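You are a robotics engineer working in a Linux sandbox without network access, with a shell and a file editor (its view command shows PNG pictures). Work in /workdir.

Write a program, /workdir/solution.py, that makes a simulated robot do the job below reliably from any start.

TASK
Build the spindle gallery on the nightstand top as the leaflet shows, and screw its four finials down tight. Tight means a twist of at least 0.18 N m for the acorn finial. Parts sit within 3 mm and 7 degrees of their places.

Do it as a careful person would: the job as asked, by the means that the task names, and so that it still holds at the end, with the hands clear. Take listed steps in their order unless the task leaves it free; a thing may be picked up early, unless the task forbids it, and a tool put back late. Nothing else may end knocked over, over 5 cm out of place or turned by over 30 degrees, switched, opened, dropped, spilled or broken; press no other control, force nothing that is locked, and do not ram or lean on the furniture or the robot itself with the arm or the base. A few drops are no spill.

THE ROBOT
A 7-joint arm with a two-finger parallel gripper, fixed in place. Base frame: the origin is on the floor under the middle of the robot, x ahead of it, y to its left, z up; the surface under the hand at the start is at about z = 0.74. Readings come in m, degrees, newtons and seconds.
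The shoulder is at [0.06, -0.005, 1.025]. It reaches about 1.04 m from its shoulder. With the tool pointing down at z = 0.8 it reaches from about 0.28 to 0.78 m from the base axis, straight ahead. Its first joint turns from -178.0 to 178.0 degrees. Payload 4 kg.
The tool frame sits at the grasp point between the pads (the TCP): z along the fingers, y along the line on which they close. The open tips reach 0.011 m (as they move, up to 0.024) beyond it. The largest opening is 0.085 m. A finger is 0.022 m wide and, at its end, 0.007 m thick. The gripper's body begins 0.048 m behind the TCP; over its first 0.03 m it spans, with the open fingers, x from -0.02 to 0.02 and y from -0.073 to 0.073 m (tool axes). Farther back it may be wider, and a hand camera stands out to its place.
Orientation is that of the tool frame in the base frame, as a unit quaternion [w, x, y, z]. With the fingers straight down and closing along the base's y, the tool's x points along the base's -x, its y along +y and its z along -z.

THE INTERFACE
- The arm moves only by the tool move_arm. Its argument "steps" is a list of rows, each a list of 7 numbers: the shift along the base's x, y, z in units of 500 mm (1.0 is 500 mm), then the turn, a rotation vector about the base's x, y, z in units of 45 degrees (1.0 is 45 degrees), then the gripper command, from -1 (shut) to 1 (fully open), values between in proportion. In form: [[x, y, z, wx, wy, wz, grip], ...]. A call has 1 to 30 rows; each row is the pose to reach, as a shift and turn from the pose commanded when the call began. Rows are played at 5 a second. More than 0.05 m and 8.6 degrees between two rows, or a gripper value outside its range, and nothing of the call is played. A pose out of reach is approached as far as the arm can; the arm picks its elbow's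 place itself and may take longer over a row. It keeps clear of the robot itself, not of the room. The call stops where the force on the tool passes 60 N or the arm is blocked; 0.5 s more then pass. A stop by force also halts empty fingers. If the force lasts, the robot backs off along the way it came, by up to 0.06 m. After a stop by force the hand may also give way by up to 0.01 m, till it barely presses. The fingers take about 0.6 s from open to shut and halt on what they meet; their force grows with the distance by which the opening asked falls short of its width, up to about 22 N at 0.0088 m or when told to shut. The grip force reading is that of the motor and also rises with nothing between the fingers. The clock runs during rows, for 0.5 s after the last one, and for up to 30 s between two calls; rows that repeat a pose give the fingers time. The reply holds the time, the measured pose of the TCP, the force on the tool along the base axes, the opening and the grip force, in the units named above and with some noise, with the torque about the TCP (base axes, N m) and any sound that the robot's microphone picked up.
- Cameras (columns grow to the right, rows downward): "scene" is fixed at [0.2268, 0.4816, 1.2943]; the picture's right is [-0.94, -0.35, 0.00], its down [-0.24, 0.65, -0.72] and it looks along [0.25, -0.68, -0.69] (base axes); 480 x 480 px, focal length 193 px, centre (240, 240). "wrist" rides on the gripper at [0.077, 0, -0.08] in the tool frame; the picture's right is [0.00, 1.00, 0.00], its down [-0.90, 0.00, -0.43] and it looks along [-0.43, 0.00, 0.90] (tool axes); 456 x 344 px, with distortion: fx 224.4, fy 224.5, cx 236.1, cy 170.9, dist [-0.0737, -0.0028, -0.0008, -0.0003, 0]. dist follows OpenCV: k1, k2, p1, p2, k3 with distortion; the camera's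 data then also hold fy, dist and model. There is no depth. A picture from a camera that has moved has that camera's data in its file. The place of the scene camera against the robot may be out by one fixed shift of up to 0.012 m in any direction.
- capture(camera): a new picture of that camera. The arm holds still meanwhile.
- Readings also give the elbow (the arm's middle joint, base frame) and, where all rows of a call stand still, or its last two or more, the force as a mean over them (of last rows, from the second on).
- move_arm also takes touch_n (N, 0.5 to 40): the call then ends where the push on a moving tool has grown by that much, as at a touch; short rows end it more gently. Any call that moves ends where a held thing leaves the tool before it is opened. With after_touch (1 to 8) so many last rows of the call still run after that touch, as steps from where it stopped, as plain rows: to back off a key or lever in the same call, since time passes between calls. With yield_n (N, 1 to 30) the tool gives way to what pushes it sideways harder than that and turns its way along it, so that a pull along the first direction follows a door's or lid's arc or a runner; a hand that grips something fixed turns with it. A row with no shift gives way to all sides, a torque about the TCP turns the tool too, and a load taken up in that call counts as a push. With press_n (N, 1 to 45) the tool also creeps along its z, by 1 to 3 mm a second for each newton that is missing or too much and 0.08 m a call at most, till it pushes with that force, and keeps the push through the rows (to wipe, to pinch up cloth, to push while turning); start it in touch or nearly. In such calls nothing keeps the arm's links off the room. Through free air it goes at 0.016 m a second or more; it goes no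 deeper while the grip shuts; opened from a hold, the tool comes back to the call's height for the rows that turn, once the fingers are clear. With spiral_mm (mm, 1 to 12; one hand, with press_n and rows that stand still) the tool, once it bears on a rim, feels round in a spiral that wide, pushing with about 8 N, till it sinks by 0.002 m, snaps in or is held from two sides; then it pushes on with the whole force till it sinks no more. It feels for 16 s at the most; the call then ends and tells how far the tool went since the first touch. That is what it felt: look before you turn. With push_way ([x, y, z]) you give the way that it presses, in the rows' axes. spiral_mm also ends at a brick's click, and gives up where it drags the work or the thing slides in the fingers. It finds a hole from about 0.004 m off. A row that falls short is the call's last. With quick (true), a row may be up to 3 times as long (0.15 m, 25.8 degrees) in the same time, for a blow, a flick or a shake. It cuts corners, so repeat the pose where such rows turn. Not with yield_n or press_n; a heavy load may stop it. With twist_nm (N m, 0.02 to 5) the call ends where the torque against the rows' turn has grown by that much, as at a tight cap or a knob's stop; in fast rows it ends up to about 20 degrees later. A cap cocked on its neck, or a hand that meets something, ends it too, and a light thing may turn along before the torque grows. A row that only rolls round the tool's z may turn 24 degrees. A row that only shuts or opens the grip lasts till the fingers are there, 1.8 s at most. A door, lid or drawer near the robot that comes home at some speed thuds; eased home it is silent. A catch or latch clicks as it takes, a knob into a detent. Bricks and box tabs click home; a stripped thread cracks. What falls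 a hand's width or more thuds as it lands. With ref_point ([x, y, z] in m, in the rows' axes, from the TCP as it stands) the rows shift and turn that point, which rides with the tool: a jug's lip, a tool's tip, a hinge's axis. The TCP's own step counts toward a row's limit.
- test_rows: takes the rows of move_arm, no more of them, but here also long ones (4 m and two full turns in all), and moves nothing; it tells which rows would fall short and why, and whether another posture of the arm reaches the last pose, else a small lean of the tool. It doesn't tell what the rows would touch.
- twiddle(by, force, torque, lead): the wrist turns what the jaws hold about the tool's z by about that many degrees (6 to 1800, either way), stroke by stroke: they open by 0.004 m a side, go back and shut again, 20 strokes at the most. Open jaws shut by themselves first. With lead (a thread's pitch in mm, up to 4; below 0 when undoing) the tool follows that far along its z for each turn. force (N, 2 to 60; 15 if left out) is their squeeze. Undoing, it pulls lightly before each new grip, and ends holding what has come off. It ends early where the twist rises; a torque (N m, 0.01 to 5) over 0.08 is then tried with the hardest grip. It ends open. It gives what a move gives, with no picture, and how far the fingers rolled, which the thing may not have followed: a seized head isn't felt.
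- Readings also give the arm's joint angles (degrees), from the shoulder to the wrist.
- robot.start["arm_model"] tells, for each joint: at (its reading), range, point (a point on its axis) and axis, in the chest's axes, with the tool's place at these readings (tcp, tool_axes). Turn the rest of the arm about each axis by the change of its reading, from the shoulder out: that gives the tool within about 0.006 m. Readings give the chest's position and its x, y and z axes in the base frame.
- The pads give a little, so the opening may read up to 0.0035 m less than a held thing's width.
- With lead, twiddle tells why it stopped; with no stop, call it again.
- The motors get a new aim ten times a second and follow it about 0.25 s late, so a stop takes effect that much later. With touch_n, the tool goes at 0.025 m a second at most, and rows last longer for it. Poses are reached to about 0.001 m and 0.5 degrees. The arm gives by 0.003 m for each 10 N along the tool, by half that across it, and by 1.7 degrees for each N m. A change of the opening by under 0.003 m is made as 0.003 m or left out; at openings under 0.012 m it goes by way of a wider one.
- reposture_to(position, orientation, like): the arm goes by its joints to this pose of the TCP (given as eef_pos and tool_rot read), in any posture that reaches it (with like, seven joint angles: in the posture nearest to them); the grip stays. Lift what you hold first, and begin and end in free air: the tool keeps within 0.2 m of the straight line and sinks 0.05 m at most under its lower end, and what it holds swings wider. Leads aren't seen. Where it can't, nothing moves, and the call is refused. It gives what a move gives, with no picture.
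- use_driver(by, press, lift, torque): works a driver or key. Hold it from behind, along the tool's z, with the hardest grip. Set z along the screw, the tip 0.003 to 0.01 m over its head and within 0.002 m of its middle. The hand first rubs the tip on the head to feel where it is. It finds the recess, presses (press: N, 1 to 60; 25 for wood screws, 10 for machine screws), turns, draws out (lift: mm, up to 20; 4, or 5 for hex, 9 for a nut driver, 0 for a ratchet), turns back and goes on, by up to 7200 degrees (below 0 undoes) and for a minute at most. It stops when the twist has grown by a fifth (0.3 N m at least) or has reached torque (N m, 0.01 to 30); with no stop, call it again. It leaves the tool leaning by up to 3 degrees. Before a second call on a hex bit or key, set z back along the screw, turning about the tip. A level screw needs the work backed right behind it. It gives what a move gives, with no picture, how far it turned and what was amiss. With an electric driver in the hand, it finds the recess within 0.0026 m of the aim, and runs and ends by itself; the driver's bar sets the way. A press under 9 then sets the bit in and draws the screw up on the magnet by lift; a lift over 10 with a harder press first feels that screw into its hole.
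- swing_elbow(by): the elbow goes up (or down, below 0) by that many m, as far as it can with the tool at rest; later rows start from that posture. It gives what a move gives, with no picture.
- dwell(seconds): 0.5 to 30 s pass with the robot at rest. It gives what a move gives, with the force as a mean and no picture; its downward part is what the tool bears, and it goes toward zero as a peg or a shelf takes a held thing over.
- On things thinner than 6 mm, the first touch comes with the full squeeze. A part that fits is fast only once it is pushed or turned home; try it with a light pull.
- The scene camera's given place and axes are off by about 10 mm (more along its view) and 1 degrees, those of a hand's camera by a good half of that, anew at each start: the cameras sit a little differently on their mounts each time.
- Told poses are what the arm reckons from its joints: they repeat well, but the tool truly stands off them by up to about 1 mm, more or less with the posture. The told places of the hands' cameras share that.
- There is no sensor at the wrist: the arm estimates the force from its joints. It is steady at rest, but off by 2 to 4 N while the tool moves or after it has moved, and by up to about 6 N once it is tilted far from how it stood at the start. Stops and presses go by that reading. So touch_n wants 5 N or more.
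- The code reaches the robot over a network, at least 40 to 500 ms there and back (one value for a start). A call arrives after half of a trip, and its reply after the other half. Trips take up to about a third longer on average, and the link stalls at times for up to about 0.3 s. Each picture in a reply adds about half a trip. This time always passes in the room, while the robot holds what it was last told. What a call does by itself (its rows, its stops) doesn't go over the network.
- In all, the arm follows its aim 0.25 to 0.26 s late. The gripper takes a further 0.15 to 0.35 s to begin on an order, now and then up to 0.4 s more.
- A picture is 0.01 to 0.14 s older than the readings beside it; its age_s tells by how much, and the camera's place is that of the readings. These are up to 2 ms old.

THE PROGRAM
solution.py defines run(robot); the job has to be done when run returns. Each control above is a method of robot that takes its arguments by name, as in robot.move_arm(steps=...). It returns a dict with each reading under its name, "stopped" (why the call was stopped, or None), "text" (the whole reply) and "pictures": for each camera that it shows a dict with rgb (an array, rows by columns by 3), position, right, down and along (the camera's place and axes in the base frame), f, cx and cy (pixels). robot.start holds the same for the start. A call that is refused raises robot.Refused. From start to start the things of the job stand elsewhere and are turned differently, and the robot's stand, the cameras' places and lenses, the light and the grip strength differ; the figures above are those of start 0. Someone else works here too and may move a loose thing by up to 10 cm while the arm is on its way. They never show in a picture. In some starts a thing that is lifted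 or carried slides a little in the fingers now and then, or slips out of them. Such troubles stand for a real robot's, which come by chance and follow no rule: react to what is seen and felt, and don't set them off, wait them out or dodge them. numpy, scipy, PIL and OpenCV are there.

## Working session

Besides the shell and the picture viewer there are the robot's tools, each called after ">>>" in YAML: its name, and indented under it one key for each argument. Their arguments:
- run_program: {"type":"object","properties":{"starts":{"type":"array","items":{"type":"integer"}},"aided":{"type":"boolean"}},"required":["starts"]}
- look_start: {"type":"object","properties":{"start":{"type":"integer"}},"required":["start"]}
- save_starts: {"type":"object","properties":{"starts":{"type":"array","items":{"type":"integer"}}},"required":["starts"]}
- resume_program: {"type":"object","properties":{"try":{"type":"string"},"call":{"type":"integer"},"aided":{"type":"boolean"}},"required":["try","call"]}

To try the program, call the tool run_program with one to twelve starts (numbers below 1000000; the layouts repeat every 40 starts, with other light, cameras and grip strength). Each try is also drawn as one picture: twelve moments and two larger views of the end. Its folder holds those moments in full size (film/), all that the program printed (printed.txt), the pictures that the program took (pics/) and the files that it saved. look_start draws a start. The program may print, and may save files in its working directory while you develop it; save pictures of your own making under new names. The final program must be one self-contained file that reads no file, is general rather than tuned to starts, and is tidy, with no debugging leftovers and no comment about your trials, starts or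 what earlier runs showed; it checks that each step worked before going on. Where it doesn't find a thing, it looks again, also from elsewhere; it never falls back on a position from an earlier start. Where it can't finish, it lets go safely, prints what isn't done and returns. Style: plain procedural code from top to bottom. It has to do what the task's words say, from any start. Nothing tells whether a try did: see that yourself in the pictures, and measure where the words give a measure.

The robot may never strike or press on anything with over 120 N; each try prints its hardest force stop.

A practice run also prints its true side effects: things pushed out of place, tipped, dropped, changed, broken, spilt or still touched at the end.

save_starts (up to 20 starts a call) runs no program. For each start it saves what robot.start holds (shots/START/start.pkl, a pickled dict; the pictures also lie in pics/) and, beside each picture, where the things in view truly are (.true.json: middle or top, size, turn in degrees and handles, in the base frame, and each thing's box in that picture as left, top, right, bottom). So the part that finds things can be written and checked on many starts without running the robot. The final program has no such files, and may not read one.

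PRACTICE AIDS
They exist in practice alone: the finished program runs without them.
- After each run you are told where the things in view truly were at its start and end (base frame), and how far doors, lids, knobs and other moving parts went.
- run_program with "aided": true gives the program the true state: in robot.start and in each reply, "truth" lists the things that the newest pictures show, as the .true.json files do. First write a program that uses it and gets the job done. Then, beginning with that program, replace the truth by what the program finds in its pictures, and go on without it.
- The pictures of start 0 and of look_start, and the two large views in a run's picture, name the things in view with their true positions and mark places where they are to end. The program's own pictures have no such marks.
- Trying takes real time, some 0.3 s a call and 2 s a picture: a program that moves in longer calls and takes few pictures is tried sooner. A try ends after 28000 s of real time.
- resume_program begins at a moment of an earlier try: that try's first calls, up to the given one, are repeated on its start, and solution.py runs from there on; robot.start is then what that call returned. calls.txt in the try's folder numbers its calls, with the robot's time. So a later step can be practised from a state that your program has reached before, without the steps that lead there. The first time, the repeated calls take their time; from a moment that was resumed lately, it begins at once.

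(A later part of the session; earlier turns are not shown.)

```bash
cd /workdir && cat src/36_stray.py src/38_plan.py; cat dev/build.py dev/wrap.py dev/slip.py dev/quick.py dev/s.sh
```

```text
# ---------------------------------------------------------------- the loose parts

def over(board, points, margin=0.0):
    return (np.abs((points - board.pos) @ board.rot)[..., :2] < np.array(BOXES[board.kind][:2]) / 2 + margin).all(axis=-1)


def ground(points):
    """How high over the bench a thing comes to rest at these places."""
    return TOP_FACE * (over(S.top, points) | over(S.rack, points))


def likeness(pic, kind):
    """How much each pixel looks like a part of this kind rather than the bench or a board; NaN where a known thing shows.

    A spindle is yellower than the boards, and the other parts are darker; the blue channel cancels shadows.
    """
    def pin(foot, size, height):
        return foot + np.array([size * unit(a) + z * UP for z in (0, height) for a in range(0, 360, 30)])

    red, blue = np.moveaxis(pic.tint - S.bench_tint.astype(np.float32), 2, 0)
    image = np.clip((red - 0.7 * np.maximum(blue, 0) - 0.04) / 0.14, 0, 1)
    bodies = [pin(hole, 0.004, 0.0) for hole in [*at(S.top, HOLES, TOP_FACE), *at(S.rack, RACK_HOLES, TOP_FACE)]]
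    bodies += [pin(foot, 0.003, ROD_TIP - TOP_FACE) for foot in at(S.top, RODS, TOP_FACE)]
    bodies += [cloud(part) for part in known() if part.kind in COUNTS]
    bodies += [cloud(carried(S.held, pic.tool_pos, pic.tool_rot))] if S.held else []
    unknown = np.maximum(blind(pic), cv2.dilate(covered(pic, bodies), np.ones((3, 3)))) > 0
    for board, balance in ((S.top, 0.55), (S.rack, 0.9)):
        shade = -(red + balance * blue) / 0.06 if kind == "spindle" else (2.5 * blue - pic.light) / 0.5
        face = cv2.erode(covered(pic, [cloud(board)[1::2]]), np.ones((5, 5))) > 0
        unknown |= ~face & (cv2.dilate(covered(pic, [cloud(board)]), np.ones((5, 5))) > 0)
        if face.any():
            blur = WIDTHS[kind] * pic.raw["f"] / max(np.linalg.norm(camera(pic)[0] - board.pos), 0.12)
            bare = (face & ~unknown) + np.float32(1e-6)
            around = cv2.GaussianBlur(shade * bare, (0, 0), blur) / cv2.GaussianBlur(bare, (0, 0), blur)
            image[face] = np.clip(shade - around + 0.25, -0.5, 1.0)[face]
    return np.where(unknown, np.float32(np.nan), image)


def match(part, views, span):
    """Shifts and turns a part to where likeness within its outline most exceeds that around it. Returns by how much."""
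    turns = range(-2, 3) if part.kind in BOXES or lies(part) else (0,)
    arm = flat(cloud(part) - middle(part)).max()
    ends = max(arm / WIDTHS[part.kind] - 0.7, 0.0)
    steps = np.array([(x, y, turn) for x in range(-2, 3) for y in range(-2, 3) for turn in turns])
    for size in (span / 2, span / 4, span / 10):
        shifts, angles = size * steps * [1, 1, 0], size * steps[:, 2] / (arm + 0.005)
        sums, counts = np.zeros((2, len(steps), 2))
        for pic, image in views:
            rim, normals = outline(pic, cloud(part))
            points = np.vstack([rim + offset * normals for offset in (-0.004, -0.0015, 0.0015, 0.004)])
            pixels = project(pic, points + shifts[:, None] + angles[:, None, None] * np.cross(UP, points - middle(part)))
            values = sample(image, pixels, np.nan).reshape(len(steps), 2, -1)
            weights = np.tile(1 + ends * (normals @ unit(yaw_of(part))) ** 2, 2)
            sums += np.nan_to_num(values - 0.3) @ weights
            counts += np.isfinite(values) @ weights + 0.1 * weights.sum() * (sample(blind(pic), pixels[:1], 1.0) == 0).mean()
        means = sums / (counts + 10)
        best = (means[:, 0] - means[:, 1]).argmax()
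        move(part, shifts[best], math.degrees(angles[best]))
    return means[best, 0] - means[best, 1]


def best_posture(kind, xy, yaw, views):
    """The score and the posture, standing or lying, that best suit the pictures at a place."""
    height = ground(np.r_[xy[:2], 0.0])
    turns = {"spindle": (0,), "post": (0, 60, 120), "finial": range(0, 360, 45)}.get(kind, ())
    views = sorted(views, key=lambda view: flat(project(view[0], np.r_[xy[:2], S.bench]) - (228, 120)))[:8]
    parts = [thing(kind, xy, yaw, height)] + [lying(kind, xy, yaw + turn, height) for turn in turns]
    return max(((match(part, views, 0.008) - 0.03 * lies(part), part) for part in parts), key=lambda pair: pair[0])


def mosaic(views, height):
    """The mean likeness over each cell of the map, so high above its ground."""
    places = grid() + (ground(grid()) + height)[..., None] * UP
    values = np.array([sample(image, project(pic, places), np.nan) for pic, image in views])
    return np.nansum(values, axis=0) / (np.isfinite(values).sum(axis=0) + 1)


def map_clutter(pics):
    """Notes what else looks like wood while all parts are accounted for."""
    clutter = mosaic([(pic, likeness(pic, "spindle")) for pic in pics], 0.0065) > 0.3
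    for part in known():
        clutter &= ~footprint(part, 0.02)
    S.clutter = cv2.dilate(clutter.astype(np.uint8), np.ones((9, 9)))


def suspects(kind, pics):
    """Where a missing part may be, on the bench or on a board, each with a score. Clutter and earlier misses count against it."""
    views = [(pic, likeness(pic, kind)) for pic in pics]
    length, width = BOXES[kind][0] if kind in BOXES else PROFILES[kind][-1][0], WIDTHS[kind]
    allowed = S.surface & (radius(grid()) < 0.95) & ~footprint(S.leaflet)
    for size, height in [(length, width / 2)] + [(width, 0.03)] * (kind in ("post", "spindle")):
        mean = mosaic(views, height) * (1 - 0.4 * S.clutter)
        peaks = matches(mean, oblong(size, 0.8 * width), allowed, np.arange(0, 180, 0.6 / size), 0.025)
        for fill, xy, yaw in islice(peaks, 5 + 3 * missing(kind)):
            if fill > 0.1:
                score, part = best_posture(kind, xy, yaw, views)
                misses = sum(flat(middle(part) - miss) < 0.02 for miss in S.misses)
                yield score - 0.1 * misses - 0.17 * sample(S.clutter, cells_of(xy)[None, None]).item(), part


def missing(kind):
    return COUNTS[kind] - sum(part.kind == kind for part in [*S.loose, *S.built, S.held] if part)


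def orderly(part, pics):
    """Whether a part stands upright on the bench with a clear outline. If so, its place is corrected."""
    pos, rot = part.pos, part.rot
    if not lies(part) and part.kind != "spindle" and pos[2] < S.bench + 0.005 and fit(part, pics, 4)[0] > 0.5:
        return True
    part.pos, part.rot = pos, rot
    return False


def take_stock(pics, least):
    """Keeps the loose parts that are still in their places, and looks for the others."""
    S.loose = [part for part in S.loose if part.hole or not part.stray and orderly(part, pics)]
    for kinds in (["long rail"], ["short rail"], ["post", "finial"], ["spindle"]):
        found = [pair for kind in kinds if missing(kind) for pair in suspects(kind, pics)]
        for score, part in sorted(found, key=lambda pair: -pair[0]):
            core = footprint(part, -0.005)
            if score > least and missing(part.kind) and not any((core & footprint(other)).any() for other in S.loose):
                S.loose.append(part)
                part.stray = score < 0.5 or not orderly(part, pics)
                log("found", part.kind, middle(part) * 1000, score, "lying" * bool(lies(part)), "stray" * bool(part.stray))


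# ---------------------------------------------------------------- choosing grips

def standing_grips(kind, steepest):
    """The ways to hold an upright part, best first: the part in the tool frame, and the roll with which the hand takes it."""
    origin, rail = thing(kind, (0.0, 0.0), 0.0, -S.bench), kind in BOXES
    alongs = {"long rail": (0.05, 0.065, 0.08, 0.1), "short rail": (0.0, 0.015, 0.03, 0.045)}.get(kind, (0.0,))
    pitches = [pitch for pitch in (0, 8, -8, 15, -15, 25, -25, 35, 45, 55) if abs(pitch) <= steepest]
    for pitch, roll, along, yaw in product(pitches, (0, 6, -6, 12, -12) if rail else (0,), alongs, (0, 180) if rail else (0,)):
        rot = orientation(yaw, pitch)
        p = along * unit(yaw) + GRIP_HEIGHTS[kind] * UP - 0.01 * rot[:, 2]
        tips = p[2] + 0.024 * rot[2, 2] - 0.011 * abs(rot[2, 0]) - 0.026 * abs(math.sin(math.radians(roll)))
        yield relative(origin, p + max(0.0025 - tips, 0.0) * UP, rot), roll


def lying_grips(kind):
    """The ways to hold a lying part: by its sides, where a leaning hand can also stand it up, or else by its ends."""
    origin = lying(kind, np.zeros(2), 0.0, -S.bench)
    alongs = {"finial": (0.0,), "post": (0.0, 0.01, -0.01, 0.02, -0.02)}.get(kind, (0.0, 0.007, -0.007, 0.014, -0.014, 0.021, -0.021, 0.028, -0.028))
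    choices = [(yaw, pitch, along * unit(0)) for pitch, along, yaw in product((0, -40, 55, -30, 20, -20, 35, -10), alongs, (0, 180))]
    if kind != "finial":
        choices += [(yaw, pitch, side * unit(90)) for pitch, side, yaw in product((0, 15, -15, 30, -30), (0, 0.007, -0.007), (90, -90))]
    for yaw, pitch, tip in choices:
        rot = orientation(yaw, pitch)
        reach = finger_reach(girth(relative(origin, tip, rot)))
        yield relative(origin, tip + (0.001 + 0.011 * abs(rot[2, 0])) * UP - reach * rot[:, 2], rot), 0


def tool_for(held, goal, spin=0.0, roll=0.0):
    """The tool's pose that brings what it holds onto a goal, spun about the plumb line."""
    rot = spun(spin) @ goal.rot @ held.rot.T
    p = middle(goal) - rot @ middle(held)
    rolled = Rotation.from_rotvec(roll * goal.rot[:, 0], degrees=True).as_matrix() @ rot
    return p + 0.01 * (rot[:, 2] - rolled[:, 2]), rolled


def best_way(held, goal, rise, points, roll=0.0, facing=None):
    """How the hand best comes down to a goal from so high above, with its camera toward facing if it can; or None."""
    spins = (0, 180) if goal.kind in BOXES or lies(goal) else range(0, 360, 10)
    spins = (0,) if goal.kind == "short rail" or goal.kind == "finial" and lies(goal) else spins
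    floor = cloud(goal)[:, 2].min() if goal.stray else S.bench
    points = points[(flat(points - goal.pos) < 0.3) & (points[:, 2] > floor + 0.001)]
    ways = []
    for spin in spins:
        p, rot = tool_for(held, goal, spin, roll)
        tips = p[2] + finger_reach(girth(held)) * rot[2, 2] - 0.011 * abs(rot[2, 0])
        if tips > floor and reachable(p, rot) and reachable(p + rise * UP, rot) and lowest(p, rot) > floor + 0.01:
            turn = polar(p, rot)[3] if facing is None else wrap(heading(rot[:, 0]) - facing)
            near = points[flat(points - p) < 0.14 + 0.3 * flat(rot[:, 2])]
            for slack in (0.007, 0.0045, 0.0025):
                width = girth(held) + 2 * slack
                free = min(room(p + up * UP, rot, width, near) for up in ((0.0, 0.02) if rot[2, 2] > -0.99 else (0.0,)))
                worth = min(free, slack + 0.001) - 0.003 * (turn / 180) ** 2
                ways.append(SimpleNamespace(worth=worth, free=free, spin=spin, roll=roll, width=width))
                if free > slack:
                    break
    return max(ways, key=lambda way: way.worth, default=None)


def obstacles(but=None):
    return np.vstack([skin(part) for part in known(but)])


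def may_lean(part):
    """Whether a lying part is so close to something that one end may rest on it."""
    points = obstacles(part)
    points = (points[points[:, 2] > cloud(part)[:, 2].min() + 0.004] - middle(part)) @ part.rot
    return ((np.abs(points[:, 1]) < 0.01) & (np.abs(points[:, 2]) < MIDDLES[part.kind] + 0.008)).any()


def choose_grip(part, goal, steepest=70):
    """A grip that suits both where a part is and its goal, with the way to take it; or None."""
    points = obstacles(part)
    best, most = None, S.margin
    for held, roll in lying_grips(part.kind) if lies(part) else standing_grips(part.kind, steepest):
        take = tool_for(held, goal)[1][2, 2] < -0.3 and best_way(held, part, 0.04, points, roll)
        put = take and take.free > most and best_way(held, goal, ENTRIES[part.kind] + 0.012, points)
        if put and min(take.free, put.free) > most:
            best, most = (held, take), min(take.free, put.free) + 0.001
            if most > 0.0045:
                break
    return best


def free_places(part, posture, turns=(0,), spacing=8):
    """Clear places for a part, on the bench and within easy reach, the nearest first."""
    clear = S.surface.copy()
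    for other in known(part):
        clear &= ~footprint(other, 0.03 if other.kind == "leaflet" else 0.0)
    space = cv2.distanceTransform(np.pad(clear[1:-1, 1:-1], 1).astype(np.uint8), cv2.DIST_L2, 3) * CELL
    cells = grid()[::spacing, ::spacing][space[::spacing, ::spacing] > 0.055]
    cells = cells[(radius(cells) > 0.33) & (radius(cells) < 0.64) & (flat(cells - part.pos) > 0.04)]
    for xy, turn in product(cells[np.argsort(flat(cells - part.pos))], turns):
        place = posture(part.kind, xy, yaw_of(part) + turn)
        cols, rows = np.clip(cells_of(skin(place)).astype(int), 0, 600).T
        if space[rows, cols].min() > 0.04:
            yield place


def side_views(rail):
    """The poses from which the wrist camera sees a rail's side."""
    points = obstacles(rail)
    views = ((0.23, -12, -4.5), (0.2, 40, 25.5), (0.28, -6, -4.5), (0.26, 30, 28), (0.26, -22, -4.5), (0.29, 42, 25.5))
    for skew, (distance, pitch, above), side in product((0, 20, -20, 35, -35), views, (90, -90)):
        p, rot = view_pose(rail.pos, distance, yaw_of(rail) + side + skew, pitch, above)
        if reachable(p, rot) and room(p, rot, FULL_OPEN, points) > 0.02:
            yield p, rot


def stands(part, goal):
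    """Places where a part can stand upright, and from which it can be taken to its goal."""
    if part.kind == "spindle":
        places = [racked(hole) for hole in RACK_HOLES if all(other.hole != hole for other in S.loose)]
    else:
        places = free_places(part, thing, (0, 30, -30, 60, -60, 90) if part.kind in BOXES else (0,), 20 if lies(part) else 8)
    places = (place for place in places if part.kind != "short rail" or any(side_views(place)))
    return (place for place in islice(places, 30) if choose_grip(place, goal, STEEPEST[part.kind]))
import sys,glob,re
src=''.join(open(f).read() for f in sorted(glob.glob('/workdir/src/[1-4]*.py')))
if len(sys.argv)>1 and sys.argv[1]=='final':
    src=''.join(l for l in src.splitlines(True) if not re.match(r'\s*log\(',l))
else:
    src+=open('/workdir/dev/wrap.py').read()
    for f in sys.argv[1:]: src+=open(f).read()
compile(src,'solution.py','exec')
open('/workdir/solution.py','w').write(src); print(len(src.splitlines()),'lines')


import pickle, time, traceback
np.set_printoptions(precision=2, suppress=True, linewidth=220)
_LINES, _PICS, _N, _JOINTS = [], [], [0], []
def _fmt(a):
    if isinstance(a, (float, np.floating)): return '%.3g' % a if abs(a) < 100 else '%.1f' % a
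    if isinstance(a, (list, tuple)): return '(' + ' '.join(_fmt(b) for b in a) + ')'
    return str(a).split('; the commanded')[0].replace('the force on the tool changed by as much as was asked','TOUCH')
def log(*a):
    _LINES.append('[c%d p%d] ' % (_N[0], len(_PICS) - 1) + ' '.join(_fmt(b) for b in a))
class _Robot:
    def __init__(self, robot): self.r = robot; self.start = robot.start; self.Refused = robot.Refused
    def __getattr__(self, name):
        def call(**k):
            r = getattr(self.r, name)(**k); _N[0] += 1
            if name == 'capture':
                raw = dict(r['pictures'][k['camera']]); ok, raw['png'] = cv2.imencode('.png', raw.pop('rgb'))
                import copy
                _PICS.append(dict(raw=raw, truth=r.get('truth'), opening=S.reply['opening'], call=_N[0], state=copy.deepcopy({n: v for n, v in vars(S).items() if n not in ('robot', 'reply', 'surface', 'clutter')}), surface=getattr(S, 'surface', None), clutter=S.clutter))
            elif r.get('stopped') and 'touch_n' not in k and name != 'twiddle': log('STOP', r['stopped'])
            if 'joint angles' in r: _JOINTS.append((_N[0], name, r['joint angles'], r.get('elbow'), r['eef_pos']))
            extra = [l for l in r.get('text', '').split('\n') if 'sound' in l or 'hear' in l or 'thud' in l or 'crack' in l or 'click' in l]
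            if extra: log('SOUND', extra)
            return r
        return call
def resume_state(run, index):
    global find_top, survey
    first = survey
    def find_top():
        global survey
        e = pickle.load(open('/workdir/runs/%s/pics.pkl' % run, 'rb'))[index]
        keep = {n: getattr(S, n) for n in ('pos', 'rot', 'aim', 'aim_rot')}
        vars(S).update(e['state']); vars(S).update(keep); S.surface = e['surface']; S.clutter = e.get('clutter', S.clutter); S.bias = np.zeros(3)
        S.built = [q if hasattr(q, 'xy') else STEPS[n] for n, q in enumerate(S.built)]
        if 'after_resume' in globals(): after_resume()
        look()
        def survey():
            global survey
            survey = first
_run = run
def run(robot):
    t0 = time.process_time()
    try:
        _run(_Robot(robot))
    except Exception:
        log(traceback.format_exc()); print(traceback.format_exc()[-600:])
    log('END', S.reply['clock'], 'cpu', time.process_time() - t0)
    open('log.txt', 'w').write('\n'.join(_LINES) + '\n')
    open('joints.txt', 'w').write('\n'.join(_fmt(j) for j in _JOINTS))
    pickle.dump(_PICS, open('pics.pkl', 'wb'))
    print(len(S.built), 'built;', sum('TROUBLE' in l for l in _LINES), 'troubles;', _LINES[-1])

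# practice only: opens the fingers for a moment during a carry, and logs the truth
import random
_SLIP = dict(rng=None, due=None, seen=None, count=0, rate={'post': 0.5, 'spindle': 0.35, 'long rail': 1.0, 'short rail': 0.5, 'finial': 0.5}, used=set())
_NAME={'corner post':'post','turned spindle':'spindle','acorn finial':'finial','long rail':'long rail','short rail':'short rail'}
_play0 = _Robot.__getattr__
def _getattr(self, name):
    call = _play0(self, name)
    def move_arm(**k):
        D = _SLIP
        if D['rng'] is None: D['rng'] = random.Random(int(self.start['joint angles'][0] * 1000 + self.start['eef_pos'][0] * 1e6 + self.start['pictures']['scene']['rgb'].sum()))
        if S.held is not None and D['seen'] is not S.held:
            D['seen'], D['due'] = S.held, None
            if len(S.built) not in D['used'] and not any(missing(c) for c in COUNTS) and not any(q.stray for q in S.loose) and not S.taken.stray and D['rng'].random() < D['rate'][S.held.kind]:
                D['due'] = S.reply['clock'] + D['rng'].uniform(2.0, 6.5)
            D['used'].add(len(S.built))
        if S.held is not None and D['due'] and 'touch_n' not in k:
            rows = k['steps']; i = max(int((D['due'] - S.reply['clock']) * 5) - 2, 0)
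            if i < len(rows):
                rows = rows[:i + 4]
                for r in rows[i:]: r[6] = 2 * (girth(S.held) + 0.012) / FULL_OPEN - 1
                r = call(steps=rows); D['due'] = None
                r = call(steps=[[0, 0, 0, 0, 0, 0, -1]] * 2); r['stopped'] = 'the held thing left the tool'
                log('INJECT', S.held.kind, len(S.built))
                return r
        return call(**k)
    return move_arm if name == 'move_arm' else call
_Robot.__getattr__ = _getattr
_take_stock = take_stock
def take_stock(pics, least):
    _take_stock(pics, least)
    T = {}
    for e in _PICS[-len(pics):]:
        for t in e['truth'] or []:
            if t['name'] in _NAME: T[(t['name'], tuple(np.round(t['centre'], 3)))] = t
    for t in T.values():
        if not any(q.kind == _NAME[t['name']] and not q.stray and flat(middle(q) - t['centre']) < 0.004 for q in known()) or t['tilt'] > 5:
            log('truth', _NAME[t['name']], np.array(t['centre']) * 1000, t['yaw'], t['tilt'])

def screw_down(seat):
    S.held = None
    for by in (900, 900, 500):
        if twist(by, 15, 0.25): break
    return True
#!/bin/bash
# s.sh run pattern : grep in all logs of a run
for d in /workdir/runs/$1_start*; do echo "== ${d##*_}"; grep -E "$2" $d/log.txt | sed -E 's/stopped in row [0-9]+: //; s/the twist at the wrist rose to the torque asked for/TWIST/' | cut -c1-${3:-150}; done
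```

```bash
cd /workdir && cp -r src dev/src_v4 && python3 dev/build.py dev/slip.py dev/quick.py
```

```text
1671 lines
```

>>> run_program:
  starts: [18,21,23,31,38,27]
  aided: true

```text
start 18: the program ran to its end; ended at 2863 s after 1373 calls; force stops 0; side effects: none; picture: runs/034_start18/film.png
truly, at the start (base frame, m): nightstand top middle [0.405, 0.475, 0.787], turned -58.0 degrees; corner post middle [0.6, 0.122, 0.765], turned 85.0 degrees; corner post middle [0.638, 0.066, 0.765], turned 48.0 degrees; corner post middle [0.566, 0.172, 0.765], turned 151.0 degrees; corner post middle [0.674, 0.348, 0.765], turned -80.0 degrees; turned spindle middle [0.088, 0.612, 0.783], turned -45.0 degrees; turned spindle middle [0.12, 0.58, 0.783], turned -45.0 degrees; turned spindle middle [0.152, 0.548, 0.783], turned -45.0 degrees; turned spindle middle [0.12, 0.644, 0.783], turned -45.0 degrees; turned spindle middle [0.152, 0.612, 0.783], turned -45.0 degrees; turned spindle middle [0.184, 0.58, 0.783], turned -45.0 degrees; turned spindle middle [0.152, 0.675, 0.783], turned -45.0 degrees; turned spindle middle [0.184, 0.644, 0.783], turned -45.0 degrees; turned spindle middle [0.215, 0.612, 0.783], turned -45.0 degrees; long rail middle [0.267, 0.397, 0.748], turned -45.0 degrees; short rail middle [0.518, 0.261, 0.748], turned 65.0 degrees
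truly, at the end (base frame, m): nightstand top middle [0.405, 0.475, 0.787], turned -57.0 degrees; corner post middle [0.539, 0.4, 0.783], turned 53.0 degrees; corner post middle [0.272, 0.55, 0.783], turned -154.0 degrees; corner post middle [0.394, 0.628, 0.783], turned -152.0 degrees; corner post middle [0.418, 0.322, 0.783], turned 141.0 degrees; turned spindle middle [0.491, 0.476, 0.783], turned -59.0 degrees; turned spindle middle [0.442, 0.551, 0.783], turned -58.0 degrees; turned spindle middle [0.418, 0.59, 0.783], turned -49.0 degrees; turned spindle middle [0.353, 0.601, 0.783], turned -69.0 degrees; turned spindle middle [0.514, 0.438, 0.783], turned -49.0 degrees; turned spindle middle [0.466, 0.514, 0.783], turned -58.0 degrees; turned spindle middle [0.499, 0.374, 0.783], turned -88.0 degrees; turned spindle middle [0.301, 0.656, 0.747], turned 158.0 degrees; turned spindle middle [0.458, 0.348, 0.783], turned -154.0 degrees; long rail middle [0.375, 0.492, 0.769], turned -51.0 degrees; short rail middle [0.518, 0.261, 0.748], turned 65.0 degrees
Trouble: a post is not in its place.
Trouble: a post slipped out of the fingers.
Trouble: a spindle is not in its place.
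Trouble: a long rail is not in its place.
Trouble: the grip missed a long rail.
Trouble: the grip missed a long rail.
Trouble: the grip missed a long rail.
Trouble: the grip missed a long rail.
Trouble: the grip missed a long rail.
Trouble: the grip missed a long rail.
Trouble: the grip missed a long rail.
Trouble: the grip missed a long rail.
Trouble: the grip missed a long rail.
Stopped: a long rail could not be put in its place.
Not done: the long rail at (0.0, 0.072) on the top.
Not done: the short rail at (-0.135, 0.0) on the top.
Not done: the short rail at (0.135, 0.0) on the top.
Not done: the finial at (-0.135, 0.072) on the top.
Not done: the finial at (0.135, 0.072) on the top.
Not done: the finial at (-0.135, -0.072) on the top.
Not done: the finial at (0.135, -0.072) on the top.
13 built; 17 troubles; [c1373 p381] END 2862.7 cpu 165.7

start 21: the program ran to its end; ended at 1277 s after 610 calls; force stops 0; side effects: gal spindle0 is still touched; picture: runs/034_start21/film.png
truly, at the start (base frame, m): nightstand top middle [0.364, 0.421, 0.787], turned -45.0 degrees; corner post middle [0.563, 0.306, 0.765], turned 91.0 degrees; corner post middle [0.609, 0.327, 0.765], turned 85.0 degrees; corner post middle [0.447, 0.079, 0.765], turned -4.0 degrees; corner post middle [0.586, 0.252, 0.765], turned 17.0 degrees; turned spindle middle [0.053, 0.576, 0.783], turned -45.0 degrees; turned spindle middle [0.085, 0.545, 0.783], turned -45.0 degrees; turned spindle middle [0.116, 0.513, 0.783], turned -45.0 degrees; turned spindle middle [0.085, 0.608, 0.783], turned -45.0 degrees; turned spindle middle [0.116, 0.576, 0.783], turned -45.0 degrees; turned spindle middle [0.148, 0.545, 0.783], turned -45.0 degrees; turned spindle middle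 [0.116, 0.64, 0.783], turned -45.0 degrees; turned spindle middle [0.148, 0.608, 0.783], turned -45.0 degrees; turned spindle middle [0.18, 0.576, 0.783], turned -45.0 degrees; long rail middle [0.247, 0.333, 0.748], turned 125.0 degrees; short rail middle [0.513, 0.142, 0.748], turned 138.0 degrees
truly, at the end (base frame, m): nightstand top middle [0.364, 0.421, 0.787], turned -45.0 degrees; corner post middle [0.41, 0.275, 0.783], turned 45.0 degrees; corner post middle [0.217, 0.465, 0.783], turned -79.0 degrees; corner post middle [0.318, 0.568, 0.783], turned 60.0 degrees; corner post middle [0.511, 0.378, 0.783], turned -14.0 degrees; turned spindle middle [0.203, 0.555, 0.823], turned -38.0 degrees; turned spindle middle [0.351, 0.536, 0.783], turned -35.0 degrees; turned spindle middle [0.285, 0.533, 0.783], turned -66.0 degrees; turned spindle middle [0.565, 0.247, 0.747], turned 136.0 degrees; turned spindle middle [0.477, 0.343, 0.783], turned -97.0 degrees; turned spindle middle [0.251, 0.5, 0.783], turned -66.0 degrees; turned spindle middle [0.479, 0.409, 0.783], turned -135.0 degrees; long rail middle [0.247, 0.333, 0.748], turned 125.0 degrees; short rail middle [0.513, 0.142, 0.748], turned 138.0 degrees; short rail middle [0.78, 0.151, 0.748], turned 0.0 degrees; acorn finial middle [0.645, 0.171, 0.755], turned 59.0 degrees
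Trouble: a post slipped out of the fingers.
Trouble: a post slipped out of the fingers.
Trouble: a spindle is not in its place.
Trouble: a spindle is not in its place.
"solution.py", line 1567, in run
    build()
    ~~~~~^^
  File "solution.py", line 1540, in build
    fetch(step)
    ~~~~~^^^^^^
  File "solution.py", line 1327, in fetch
    if part is not parts[0] and not part.stray or set_aside(part, goal):
                                                  ~~~~~~~~~^^^^^^^^^^^^
  File "solution.py", line 1294, in set_aside
    put_down(place)
    ~~~~~~~~^^^^^^^
  File "solution.py", line 1248, in put_down
    p, rot = tool_for(S.held, place, way.spin)
                                     ^^^^^^^^
AttributeError: 'NoneType' object has no attribute 'spin'

12 built; 7 troubles; [c610 p111] END 1276.8 cpu 63.5

start 23: the program ran to its end; ended at 4028 s after 1996 calls; force stops 0; side effects: none; picture: runs/034_start23/film.png
truly, at the start (base frame, m): nightstand top middle [0.539, 0.174, 0.787], turned 92.0 degrees; corner post middle [0.465, -0.253, 0.765], turned -25.0 degrees; corner post middle [0.41, -0.042, 0.765], turned -45.0 degrees; corner post middle [0.514, -0.036, 0.765], turned -10.0 degrees; corner post middle [0.504, -0.09, 0.765], turned 156.0 degrees; turned spindle middle [0.395, 0.52, 0.783], turned -90.0 degrees; turned spindle middle [0.395, 0.475, 0.783], turned -90.0 degrees; turned spindle middle [0.395, 0.43, 0.783], turned -90.0 degrees; turned spindle middle [0.44, 0.52, 0.783], turned -90.0 degrees; turned spindle middle [0.44, 0.475, 0.783], turned -90.0 degrees; turned spindle middle [0.44, 0.43, 0.783], turned -90.0 degrees; turned spindle middle [0.485, 0.52, 0.783], turned -90.0 degrees; turned spindle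 middle [0.485, 0.475, 0.783], turned -90.0 degrees; turned spindle middle [0.485, 0.43, 0.783], turned -90.0 degrees; long rail middle [0.387, 0.169, 0.748], turned -97.0 degrees; short rail middle [0.616, -0.09, 0.748], turned -112.0 degrees
truly, at the end (base frame, m): nightstand top middle [0.538, 0.174, 0.787], turned 92.0 degrees; corner post middle [0.615, 0.041, 0.783], turned -41.0 degrees; corner post middle [0.471, 0.036, 0.783], turned -160.0 degrees; corner post middle [0.606, 0.312, 0.783], turned 6.0 degrees; corner post middle [0.461, 0.306, 0.783], turned 2.0 degrees; turned spindle middle [0.463, 0.261, 0.783], turned -88.0 degrees; turned spindle middle [0.467, 0.171, 0.783], turned -97.0 degrees; turned spindle middle [0.47, 0.081, 0.783], turned -73.0 degrees; turned spindle middle [0.567, 0.04, 0.783], turned -138.0 degrees; turned spindle middle [0.574, 0.31, 0.782], turned 105.0 degrees; turned spindle middle [0.468, 0.126, 0.783], turned -96.0 degrees; turned spindle middle [0.509, 0.308, 0.783], turned -125.0 degrees; turned spindle middle [0.519, 0.038, 0.783], turned -137.0 degrees; turned spindle middle [0.465, 0.216, 0.783], turned -95.0 degrees; long rail middle [0.369, 0.211, 0.748], turned -90.0 degrees; short rail middle [0.616, -0.09, 0.748], turned -112.0 degrees
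Trouble: a post slipped out of the fingers.
Trouble: a post slipped out of the fingers.
Trouble: a post is not in its place.
Trouble: a spindle is not in its place.
Trouble: the grip missed a spindle.
Trouble: the grip missed a spindle.
Trouble: a long rail is not in its place.
Trouble: a spindle no longer stands in its hole.
Trouble: a spindle is not where it seemed to be.
Trouble: the grip missed a spindle.
Trouble: a spindle is not where it seemed to be.
Trouble: no spindle is to be found.
Trouble: a spindle is not where it seemed to be.
Trouble: no spindle is to be found.
Trouble: no spindle is to be found.
Trouble: no spindle is to be found.
Trouble: no spindle is to be found.
Stopped: a spindle could not be put in its place.
Not done: the spindle at (0.135, -0.024) on the top.
Not done: the long rail at (0.0, 0.072) on the top.
Not done: the short rail at (-0.135, 0.0) on the top.
Not done: the short rail at (0.135, 0.0) on the top.
Not done: the finial at (-0.135, 0.072) on the top.
Not done: the finial at (0.135, 0.072) on the top.
Not done: the finial at (-0.135, -0.072) on the top.
Not done: the finial at (0.135, -0.072) on the top.
12 built; 21 troubles; [c1996 p585] END 4027.5 cpu 308.6

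start 31: the program ran to its end; ended at 3350 s after 1506 calls; force stops 0; side effects: none; picture: runs/034_start31/film.png
truly, at the start (base frame, m): nightstand top middle [0.496, 0.17, 0.787], turned -87.0 degrees; corner post middle [0.572, -0.09, 0.765], turned -172.0 degrees; corner post middle [0.535, -0.135, 0.765], turned -57.0 degrees; corner post middle [0.519, -0.332, 0.765], turned -79.0 degrees; corner post middle [0.299, -0.057, 0.765], turned 137.0 degrees; turned spindle middle [0.345, 0.47, 0.783], turned -90.0 degrees; turned spindle middle [0.345, 0.425, 0.783], turned -90.0 degrees; turned spindle middle [0.345, 0.38, 0.783], turned -90.0 degrees; turned spindle middle [0.39, 0.47, 0.783], turned -90.0 degrees; turned spindle middle [0.39, 0.425, 0.783], turned -90.0 degrees; turned spindle middle [0.39, 0.38, 0.783], turned -90.0 degrees; turned spindle middle [0.435, 0.47, 0.783], turned -90.0 degrees; turned spindle middle [0.435, 0.425, 0.783], turned -90.0 degrees; turned spindle middle [0.435, 0.38, 0.783], turned -90.0 degrees; long rail middle [0.334, 0.158, 0.748], turned -93.0 degrees; short rail middle [0.421, -0.07, 0.748], turned 8.0 degrees
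truly, at the end (base frame, m): nightstand top middle [0.496, 0.17, 0.787], turned -87.0 degrees; corner post middle [0.417, 0.301, 0.783], turned -179.0 degrees; corner post middle [0.432, 0.031, 0.783], turned -177.0 degrees; corner post middle [0.561, 0.309, 0.783], turned -71.0 degrees; turned spindle middle [0.465, 0.304, 0.783], turned -106.0 degrees; turned spindle middle [0.48, 0.034, 0.783], turned -72.0 degrees; turned spindle middle [0.528, 0.037, 0.783], turned -135.0 degrees; turned spindle middle [0.513, 0.306, 0.783], turned -106.0 degrees; long rail middle [0.568, 0.175, 0.816], turned -87.0 degrees; short rail middle [0.489, 0.305, 0.816], turned 3.0 degrees; short rail middle [0.427, -0.008, 0.751], turned 9.0 degrees; acorn finial middle [0.555, -0.035, 0.755], turned -130.0 degrees; acorn finial middle [0.516, -0.226, 0.755], turned -162.0 degrees; acorn finial middle [0.457, -0.231, 0.755], turned 142.0 degrees; acorn finial middle [0.389, -0.22, 0.755], turned 145.0 degrees; leaflet middle [0.782, 0.106, 0.873], turned -79.0 degrees
Trouble: a post is not in its place.
Trouble: a post slipped out of the fingers.
Trouble: a spindle slipped out of the fingers.
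Trouble: a long rail slipped out of the fingers.
Trouble: a short rail slipped out of the fingers.
Trouble: no grip suits a short rail.
Trouble: a short rail is not where it was.
Trouble: a short rail is not where it was.
Trouble: a short rail is not where it was.
Trouble: a short rail is not where it was.
Trouble: no grip suits a short rail.
Trouble: a short rail is not where it was.
Trouble: a short rail is not where it was.
Trouble: no grip suits a short rail.
Trouble: no grip suits a short rail.
Stopped: a short rail could not be put in its place.
Not done: the short rail at (0.135, 0.0) on the top.
Not done: the finial at (-0.135, 0.072) on the top.
Not done: the finial at (0.135, 0.072) on the top.
Not done: the finial at (-0.135, -0.072) on the top.
Not done: the finial at (0.135, -0.072) on the top.
15 built; 19 troubles; [c1506 p369] END 3349.6 cpu 162.7

start 38: the program ran to its end; ended at 3846 s after 1513 calls; force stops 0; side effects: none; picture: runs/034_start38/film.png
truly, at the start (base frame, m): nightstand top middle [0.479, 0.226, 0.787], turned -92.0 degrees; corner post middle [0.692, -0.201, 0.765], turned 63.0 degrees; corner post middle [0.533, -0.11, 0.765], turned 153.0 degrees; corner post middle [0.281, -0.03, 0.765], turned 127.0 degrees; corner post middle [0.45, -0.112, 0.765], turned 83.0 degrees; turned spindle middle [0.345, 0.52, 0.783], turned -90.0 degrees; turned spindle middle [0.345, 0.475, 0.783], turned -90.0 degrees; turned spindle middle [0.345, 0.43, 0.783], turned -90.0 degrees; turned spindle middle [0.39, 0.52, 0.783], turned -90.0 degrees; turned spindle middle [0.39, 0.475, 0.783], turned -90.0 degrees; turned spindle middle [0.39, 0.43, 0.783], turned -90.0 degrees; turned spindle middle [0.435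, 0.52, 0.783], turned -90.0 degrees; turned spindle middle [0.435, 0.475, 0.783], turned -90.0 degrees; turned spindle middle [0.435, 0.43, 0.783], turned -90.0 degrees; long rail middle [0.33, 0.24, 0.748], turned -85.0 degrees; short rail middle [0.4, 0.003, 0.748], turned -26.0 degrees
truly, at the end (base frame, m): nightstand top middle [0.477, 0.226, 0.787], turned -93.0 degrees; corner post middle [0.399, 0.094, 0.783], turned -58.0 degrees; corner post middle [0.412, 0.365, 0.783], turned -71.0 degrees; turned spindle middle [0.46, 0.362, 0.783], turned -73.0 degrees; turned spindle middle [0.508, 0.36, 0.783], turned -102.0 degrees; long rail middle [0.549, 0.223, 0.816], turned -93.0 degrees; short rail middle [0.484, 0.362, 0.816], turned -3.0 degrees; short rail middle [0.471, 0.092, 0.816], turned -3.0 degrees; acorn finial middle [0.412, 0.365, 0.839], turned -48.0 degrees; acorn finial middle [0.399, 0.095, 0.839], turned 160.0 degrees; acorn finial middle [0.543, 0.088, 0.839], turned 23.0 degrees; acorn finial middle [0.556, 0.358, 0.839], turned -177.0 degrees; leaflet middle [0.754, 0.09, 0.873], turned -85.0 degrees
Trouble: a post is not in its place.
Trouble: a post slipped out of the fingers.
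Trouble: a spindle is not in its place.
Trouble: a spindle slipped out of the fingers.
Trouble: the grip missed a spindle.
Trouble: the grip missed a spindle.
Trouble: a long rail slipped out of the fingers.
Trouble: a short rail slipped out of the fingers.
Trouble: the grip missed a finial.
Trouble: a finial is not in its place.
20 built; 15 troubles; [c1513 p260] END 3846.0 cpu 149.6

start 27: the program ran to its end; ended at 3336 s after 1569 calls; force stops 0; side effects: none; picture: runs/034_start27/film.png
truly, at the start (base frame, m): nightstand top middle [0.296, 0.559, 0.787], turned -45.0 degrees; corner post middle [0.58, 0.407, 0.765], turned 158.0 degrees; corner post middle [0.571, 0.306, 0.765], turned 137.0 degrees; corner post middle [0.463, 0.181, 0.765], turned -48.0 degrees; corner post middle [0.609, 0.239, 0.765], turned -116.0 degrees; turned spindle middle [0.018, 0.682, 0.783], turned -45.0 degrees; turned spindle middle [0.049, 0.651, 0.783], turned -45.0 degrees; turned spindle middle [0.081, 0.619, 0.783], turned -45.0 degrees; turned spindle middle [0.049, 0.714, 0.783], turned -45.0 degrees; turned spindle middle [0.081, 0.682, 0.783], turned -45.0 degrees; turned spindle middle [0.113, 0.651, 0.783], turned -45.0 degrees; turned spindle middle [0.081, 0.746, 0.783], turned -45.0 degrees; turned spindle middle [0.113, 0.714, 0.783], turned -45.0 degrees; turned spindle middle [0.145, 0.682, 0.783], turned -45.0 degrees; long rail middle [0.21, 0.441, 0.748], turned 127.0 degrees; short rail middle [0.47, 0.364, 0.748], turned 40.0 degrees
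truly, at the end (base frame, m): nightstand top middle [0.296, 0.559, 0.787], turned -45.0 degrees; corner post middle [0.34, 0.413, 0.783], turned 15.0 degrees; corner post middle [0.442, 0.514, 0.783], turned 101.0 degrees; corner post middle [0.253, 0.706, 0.783], turned 10.0 degrees; corner post middle [0.15, 0.604, 0.783], turned 42.0 degrees; turned spindle middle [0.411, 0.546, 0.783], turned 51.0 degrees; turned spindle middle [0.316, 0.642, 0.783], turned -55.0 degrees; turned spindle middle [0.285, 0.674, 0.783], turned -37.0 degrees; turned spindle middle [0.119, 0.614, 0.747], turned 135.0 degrees; turned spindle middle [0.379, 0.577, 0.783], turned -47.0 degrees; turned spindle middle [0.348, 0.61, 0.783], turned -46.0 degrees; turned spindle middle [0.409, 0.48, 0.783], turned -83.0 degrees; turned spindle middle [0.184, 0.638, 0.783], turned -56.0 degrees; turned spindle middle [0.219, 0.672, 0.783], turned -56.0 degrees; long rail middle [0.568, 0.21, 0.748], turned 98.0 degrees; short rail middle [0.47, 0.364, 0.748], turned 40.0 degrees
Trouble: a post slipped out of the fingers.
Trouble: a post slipped out of the fingers.
Trouble: a post slipped out of the fingers.
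Trouble: a post slipped out of the fingers.
Trouble: a spindle slipped out of the fingers.
Trouble: a spindle is not in its place.
Trouble: a spindle slipped out of the fingers.
Trouble: something is in the way at a spindle.
Trouble: something is in the way at a spindle.
Trouble: something is in the way at a spindle.
Trouble: something is in the way at a spindle.
Trouble: something is in the way at a spindle.
Trouble: something is in the way at a spindle.
Trouble: something is in the way at a spindle.
Trouble: something is in the way at a spindle.
Trouble: something is in the way at a spindle.
Trouble: something is in the way at a spindle.
Stopped: a spindle could not be put in its place.
Not done: the spindle at (0.135, -0.024) on the top.
Not done: the long rail at (0.0, 0.072) on the top.
Not done: the short rail at (-0.135, 0.0) on the top.
Not done: the short rail at (0.135, 0.0) on the top.
Not done: the finial at (-0.135, 0.072) on the top.
Not done: the finial at (0.135, 0.072) on the top.
Not done: the finial at (-0.135, -0.072) on the top.
Not done: the finial at (0.135, -0.072) on the top.
12 built; 22 troubles; [c1569 p517] END 3336.0 cpu 463.2
```

```bash
cd /workdir; grep -E "INJECT|LOST|TROUBLE|truth|inspect|put down|blocked|found .*stray|straighten|unw|gripped long" runs/034_start18/log.txt | cut -c1-170 | tail -45
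```

```text
[c981 p220] inspect long rail [423.46 416.34 758.06] -231.8 0.344  3
[c989 p220] gripped long rail 0.0359 0 0 0.036 0.0158 [-0.25 -0.07  0.  ] [ 0.56 53.88  0.78 74.36 -0.    0.  ] 2069.6
[c991 p220] TROUBLE the grip missed a long rail
[c1011 p230] truth spindle [301. 656. 747.] 158.0 90
[c1011 p230] truth long rail [368. 486. 769.] -52 90
[c1045 p246] found long rail [344.46 517.04 758.06] 0.34  stray
[c1045 p246] truth spindle [301. 656. 747.] 158.0 90
[c1045 p246] truth long rail [368. 486. 769.] -52 90
[c1052 p249] inspect long rail [356.06 503.44 758.06] -231.1 0.359  3
[c1057 p249] gripped long rail 0.0342 180 0 0.036 0.0158 [0.32 0.18 0.29] [   0.57   54.82    0.78 -105.91   -0.      0.  ] 2211.5
[c1059 p249] TROUBLE the grip missed a long rail
[c1080 p259] truth spindle [301. 656. 747.] 158.0 90
[c1080 p259] truth long rail [369. 487. 769.] -51 90
[c1114 p275] found long rail [344.46 521.04 758.06] 0.342  stray
[c1114 p275] truth spindle [301. 656. 747.] 158.0 90
[c1114 p275] truth long rail [369. 487. 769.] -51 90
[c1121 p278] inspect long rail [350.46 513.04 758.06] -230.5 0.356  3
[c1129 p278] gripped long rail 0.0318 180 0 0.036 0.0158 [-0.38  0.17  0.22] [   0.57   55.82    0.78 -106.36   -0.      0.  ] 2359.0
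[c1131 p278] TROUBLE the grip missed a long rail
[c1152 p288] truth spindle [301. 656. 747.] 158.0 90
[c1152 p288] truth long rail [371. 488. 769.] -50 90
[c1186 p304] found long rail [333.76 535.54 758.06] 0.334  stray
[c1186 p304] truth spindle [301. 656. 747.] 158.0 90
[c1186 p304] truth long rail [371. 488. 769.] -50 90
[c1193 p307] inspect long rail [336.56 531.54 758.06] -230.1 0.323  3
[c1198 p307] gripped long rail 0.0357 180 0 0.036 0.0158 [ 0.1  -0.05  0.04] [   0.58   57.96    0.78 -108.06   -0.      0.  ] 2502.9
[c1200 p307] TROUBLE the grip missed a long rail
[c1221 p317] truth spindle [301. 656. 747.] 158.0 90
[c1221 p317] truth long rail [372. 489. 769.] -50 90
[c1255 p333] found long rail [387.96 471.84 758.06] 0.436  stray
[c1255 p333] truth spindle [301. 656. 747.] 158.0 90
[c1255 p333] truth long rail [372. 489. 769.] -50 90
[c1262 p336] inspect long rail [388.76 471.04 758.06] -230.6 0.479  3
[c1268 p336] gripped long rail 0.0312 0 0 0.036 0.0158 [-0.02  0.1   0.33] [ 0.59 59.77  0.78 69.62 -0.    0.  ] 2646.1
[c1270 p336] TROUBLE the grip missed a long rail
[c1290 p346] truth spindle [301. 656. 747.] 158.0 90
[c1290 p346] truth long rail [373. 490. 769.] -51 90
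[c1324 p362] truth spindle [301. 656. 747.] 158.0 90
[c1324 p362] truth long rail [373. 490. 769.] -51 90
[c1358 p378] found long rail [389.16 473.14 758.06] 0.349  stray
[c1358 p378] truth spindle [301. 656. 747.] 158.0 90
[c1358 p378] truth long rail [373. 490. 769.] -51 90
[c1365 p381] inspect long rail [390.36 471.94 758.06] -231.2 0.486  3
[c1370 p381] gripped long rail 0.0322 0 0 0.036 0.0158 [ 0.15 -0.4  -0.05] [ 0.59 59.66  0.78 69.12 -0.    0.  ] 2855.3
[c1372 p381] TROUBLE the grip missed a long rail
```

```bash
cd /workdir && grep -E "INJECT|LOST|TROUBLE|truth|inspect|put down|blocked|found .*stray|straighten|unw|gripped spi" runs/034_start21/log.txt | cut -c1-170 | tail -12; echo; grep -E "INJECT|LOST|TROUBLE|truth|inspect|put down|blocked|found .*stray|straighten|unw|height" runs/034_start23/log.txt | cut -c1-170 | sed -n '/INJECT long/,$p' | head -70
```

```text
[c463 p86] straighten 0.064 [ 0.58 84.43  0.82  5.45 -0.    0.  ] [-0.08 -0.22 -0.18] 0.0173
[c467 p86] straighten 0.064 [  0.58  84.43   0.82 -84.55  -0.     0.  ] [-0.28 -0.32  0.12] 0.0173
[c492 p96] found spindle [203.76 555.   746.57] 0.563 lying stray
[c492 p96] truth post [410. 275. 783.] 45 180
[c492 p96] truth spindle [203. 554. 747.] -39 90
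[c492 p96] truth spindle [565. 247. 747.] 136.0 90
[c498 p97] gripped spindle 0.0111 40 0 0.027 0.013 [-0.01 -0.09  0.15] [ 0.59 78.26  0.81  6.63 -0.    0.  ] 1051.4
[c524 p100] gripped spindle 0.0141 40 0 0.027 0.013 [0.28 0.43 0.32] [ 0.61 87.7   0.81 -2.81 -0.    0.  ] 1102.0
[c551 p103] gripped spindle 0.0112 40 0 0.027 0.013 [-0.25  0.   -0.47] [ 0.62 81.75  0.81  3.14 -0.    0.  ] 1148.5
[c578 p106] gripped spindle 0.0222 40 0 0.027 0.013 [0.32 0.11 0.32] [ 0.64 84.97  0.81 -0.08 -0.    0.  ] 1195.5
[c600 p111] inspect spindle [203.76 555.   746.57] 50.7 0.741 lying 3
[c608 p111] gripped spindle 0.00963 180 0 0.077 0.0626 [ 0.15 -0.4  -1.  ] [   0.57   74.83    0.76 -114.08   -0.      0.  ] 1273.6

[c886 p156] INJECT long rail 13
[c886 p156] LOST long rail [482.57 246.33 890.64] 0 1801.3
[c886 p156] TROUBLE in put_in a long rail slipped out of the fingers
[c890 p156] height -7.67 None (-0.4 -0.7 2.6)
[c894 p156] height -8.07 None (-0.1 -1.2 1.6)
[c895 p156] TROUBLE a long rail is not in its place
[c915 p166] truth spindle [466.  81. 784.] -88 8
[c915 p166] truth spindle [574. 310. 782.] 104.0 36
[c915 p166] truth spindle [530. 308. 769.] -93 76
[c915 p166] truth long rail [489. 201. 766.] -89 0
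[c949 p182] found long rail [488.73 202.81 758.03] 0.46  stray
[c949 p182] truth spindle [466.  81. 784.] -88 8
[c949 p182] truth spindle [574. 310. 782.] 104.0 36
[c949 p182] truth spindle [530. 308. 769.] -93 76
[c949 p182] truth long rail [489. 201. 766.] -89 0
[c956 p185] inspect long rail [488.73 194.81 758.03] -269.7 0.418  3
[c967 p186] put down long rail None [-0.17  0.22  0.82] [ 0.4  39.46  0.77 50.89  8.    0.  ] 0.0295 stopped in row 10: TOUCH
[c980 p189] straighten 0.064 [  0.42  11.22   0.82 -54.12  -0.     0.  ] [-0.07  0.22 -0.58] 0.0167
[c984 p189] straighten 0.064 [ 0.42 11.22  0.82 35.88 -0.    0.  ] [-0.27  0.02  0.02] 0.0172
[c988 p189] height 0.544 stopped in row 12: TOUCH (0.6 -0.8 2.5)
[c992 p189] straighten 0.064 [  0.43  17.21   0.82 -60.11  -0.     0.  ] [-0.32 -0.45  0.02] 0.0167
[c996 p189] straighten 0.064 [ 0.43 17.21  0.82 29.89 -0.    0.  ] [-0.52  0.25 -0.38] 0.0176
[c1000 p189] height 0.544 stopped in row 13: TOUCH (-0.1 -0.5 2.6)
[c1004 p189] straighten 0.064 [  0.44  22.88   0.82 -65.79  -0.     0.  ] [-0.18  0.38 -0.18] 0.0165
[c1008 p189] straighten 0.064 [ 0.44 22.88  0.82 24.21 -0.    0.  ] [ 0.12 -0.42 -0.38] 0.0172
[c1012 p189] height 0.844 stopped in row 13: TOUCH (-1.3 -1.5 1.7)
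[c1016 p189] straighten 0.064 [  0.46  28.16   0.82 -71.06  -0.     0.  ] [-0.13  0.21 -0.48] 0.0167
[c1020 p189] straighten 0.064 [ 0.46 28.16  0.82 18.94 -0.    0.  ] [0.07 0.21 0.32] 0.0167
[c1024 p189] height 0.644 stopped in row 12: TOUCH (1.1 -0.3 1.3)
[c1028 p189] straighten 0.064 [  0.48  33.     0.82 -75.9   -0.     0.  ] [ 0.11 -0.46 -0.48] 0.0172
[c1032 p189] straighten 0.064 [ 0.48 33.    0.82 14.1  -0.    0.  ] [-0.09 -0.16 -0.08] 0.0167
[c1036 p189] height 0.544 stopped in row 13: TOUCH (0.7 -1 1.9)
[c1040 p189] straighten 0.064 [  0.46   4.72   0.82 -47.62  -0.     0.  ] [ 0.02  0.03 -0.28] 0.0167
[c1044 p189] straighten 0.064 [ 0.46  4.72  0.82 42.38 -0.    0.  ] [-0.38  0.03  0.12] 0.0172
[c1048 p189] height 0.544 stopped in row 12: TOUCH (2.2 0 1.1)
[c1052 p189] straighten 0.064 [  0.51   4.47   0.82 -47.37  -0.     0.  ] [-0.65 -0.12 -0.38] 0.0165
[c1056 p189] straighten 0.064 [ 0.51  4.47  0.82 42.63 -0.    0.  ] [ 0.15 -0.02 -0.38] 0.0172
[c1060 p189] height 0.744 stopped in row 13: TOUCH (-0.3 -0.1 1.9)
[c1064 p189] straighten 0.064 [  0.54  34.47   0.82 -77.38  -0.     0.  ] [-0.41  0.21 -0.58] 0.0167
[c1068 p189] straighten 0.064 [ 0.54 34.47  0.82 12.62 -0.    0.  ] [-0.11 -0.29  0.32] 0.0165
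[c1072 p189] height -8.16 None (-0.6 -1.6 2.1)
[c1076 p189] straighten 0.064 [  0.58  31.95   0.82 -74.86  -0.     0.  ] [0.23 0.46 0.02] 0.0172
[c1080 p189] straighten 0.064 [ 0.58 31.95  0.82 15.14 -0.    0.  ] [ 0.23 -0.04  0.02] 0.0165
[c1084 p189] height -8.16 None (0.5 -0.1 1.9)
[c1085 p189] TROUBLE a spindle no longer stands in its hole
[c1105 p199] truth spindle [575. 310. 782.] 104.0 36
[c1105 p199] truth spindle [530. 308. 769.] -93 76
[c1139 p215] found spindle [530.73 309.81 764.53] 0.351 lying stray
[c1139 p215] truth spindle [575. 310. 782.] 104.0 36
[c1139 p215] truth spindle [530. 308. 769.] -93 76
[c1173 p231] found spindle [530.73 310.61 764.53] 0.35 lying stray
[c1173 p231] found spindle [520.43 330.01 746.53] 0.222 lying stray
[c1173 p231] truth spindle [575. 310. 782.] 104.0 36
[c1173 p231] truth spindle [530. 308. 769.] -93 76
[c1180 p234] inspect spindle [529.53 307.41 764.53] -1.88 0.638 lying 3
[c1210 p235] put down spindle (-0.045 -0.045) [-0.88  0.14  2.49] [  0.53  54.21   0.8  -64.01  60.     0.  ] 0.0153 stopped in row 17: TOUCH
[c1215 p235] straighten 0.064 [ 0.54 52.09  0.82 -6.95 -0.    0.  ] [ 0.2  -0.3   0.29] 0.0167
[c1219 p235] straighten 0.064 [ 0.54 52.09  0.82 83.05 -0.    0.  ] [-0.2   0.5  -0.21] 0.0176
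[c1227 p238] inspect spindle [515.63 327.21 746.53] -2.5 0.0726 lying 3
[c1227 p238] TROUBLE a spindle is not where it seemed to be
[c1247 p248] truth spindle [574. 310. 782.] 105.0 36
[c1281 p264] truth spindle [574. 310. 782.] 105.0 36
[c1315 p280] found spindle [767.43 487.41 746.53] 0.226 lying stray
[c1315 p280] truth spindle [574. 310. 782.] 105.0 36
[c1347 p283] height 0.589 stopped in row 13: TOUCH (0.6 0.4 1.9)
[c1352 p285] inspect spindle [773.43 486.21 746.53] -240.6 0.376 lying 2
[c1365 p285] TROUBLE the grip missed a spindle
[c1385 p295] truth spindle [574. 310. 782.] 105.0 36
[c1419 p311] truth spindle [574. 310. 782.] 105.0 36
[c1453 p327] found spindle [565.43 311.91 789.53] 0.235  stray
```

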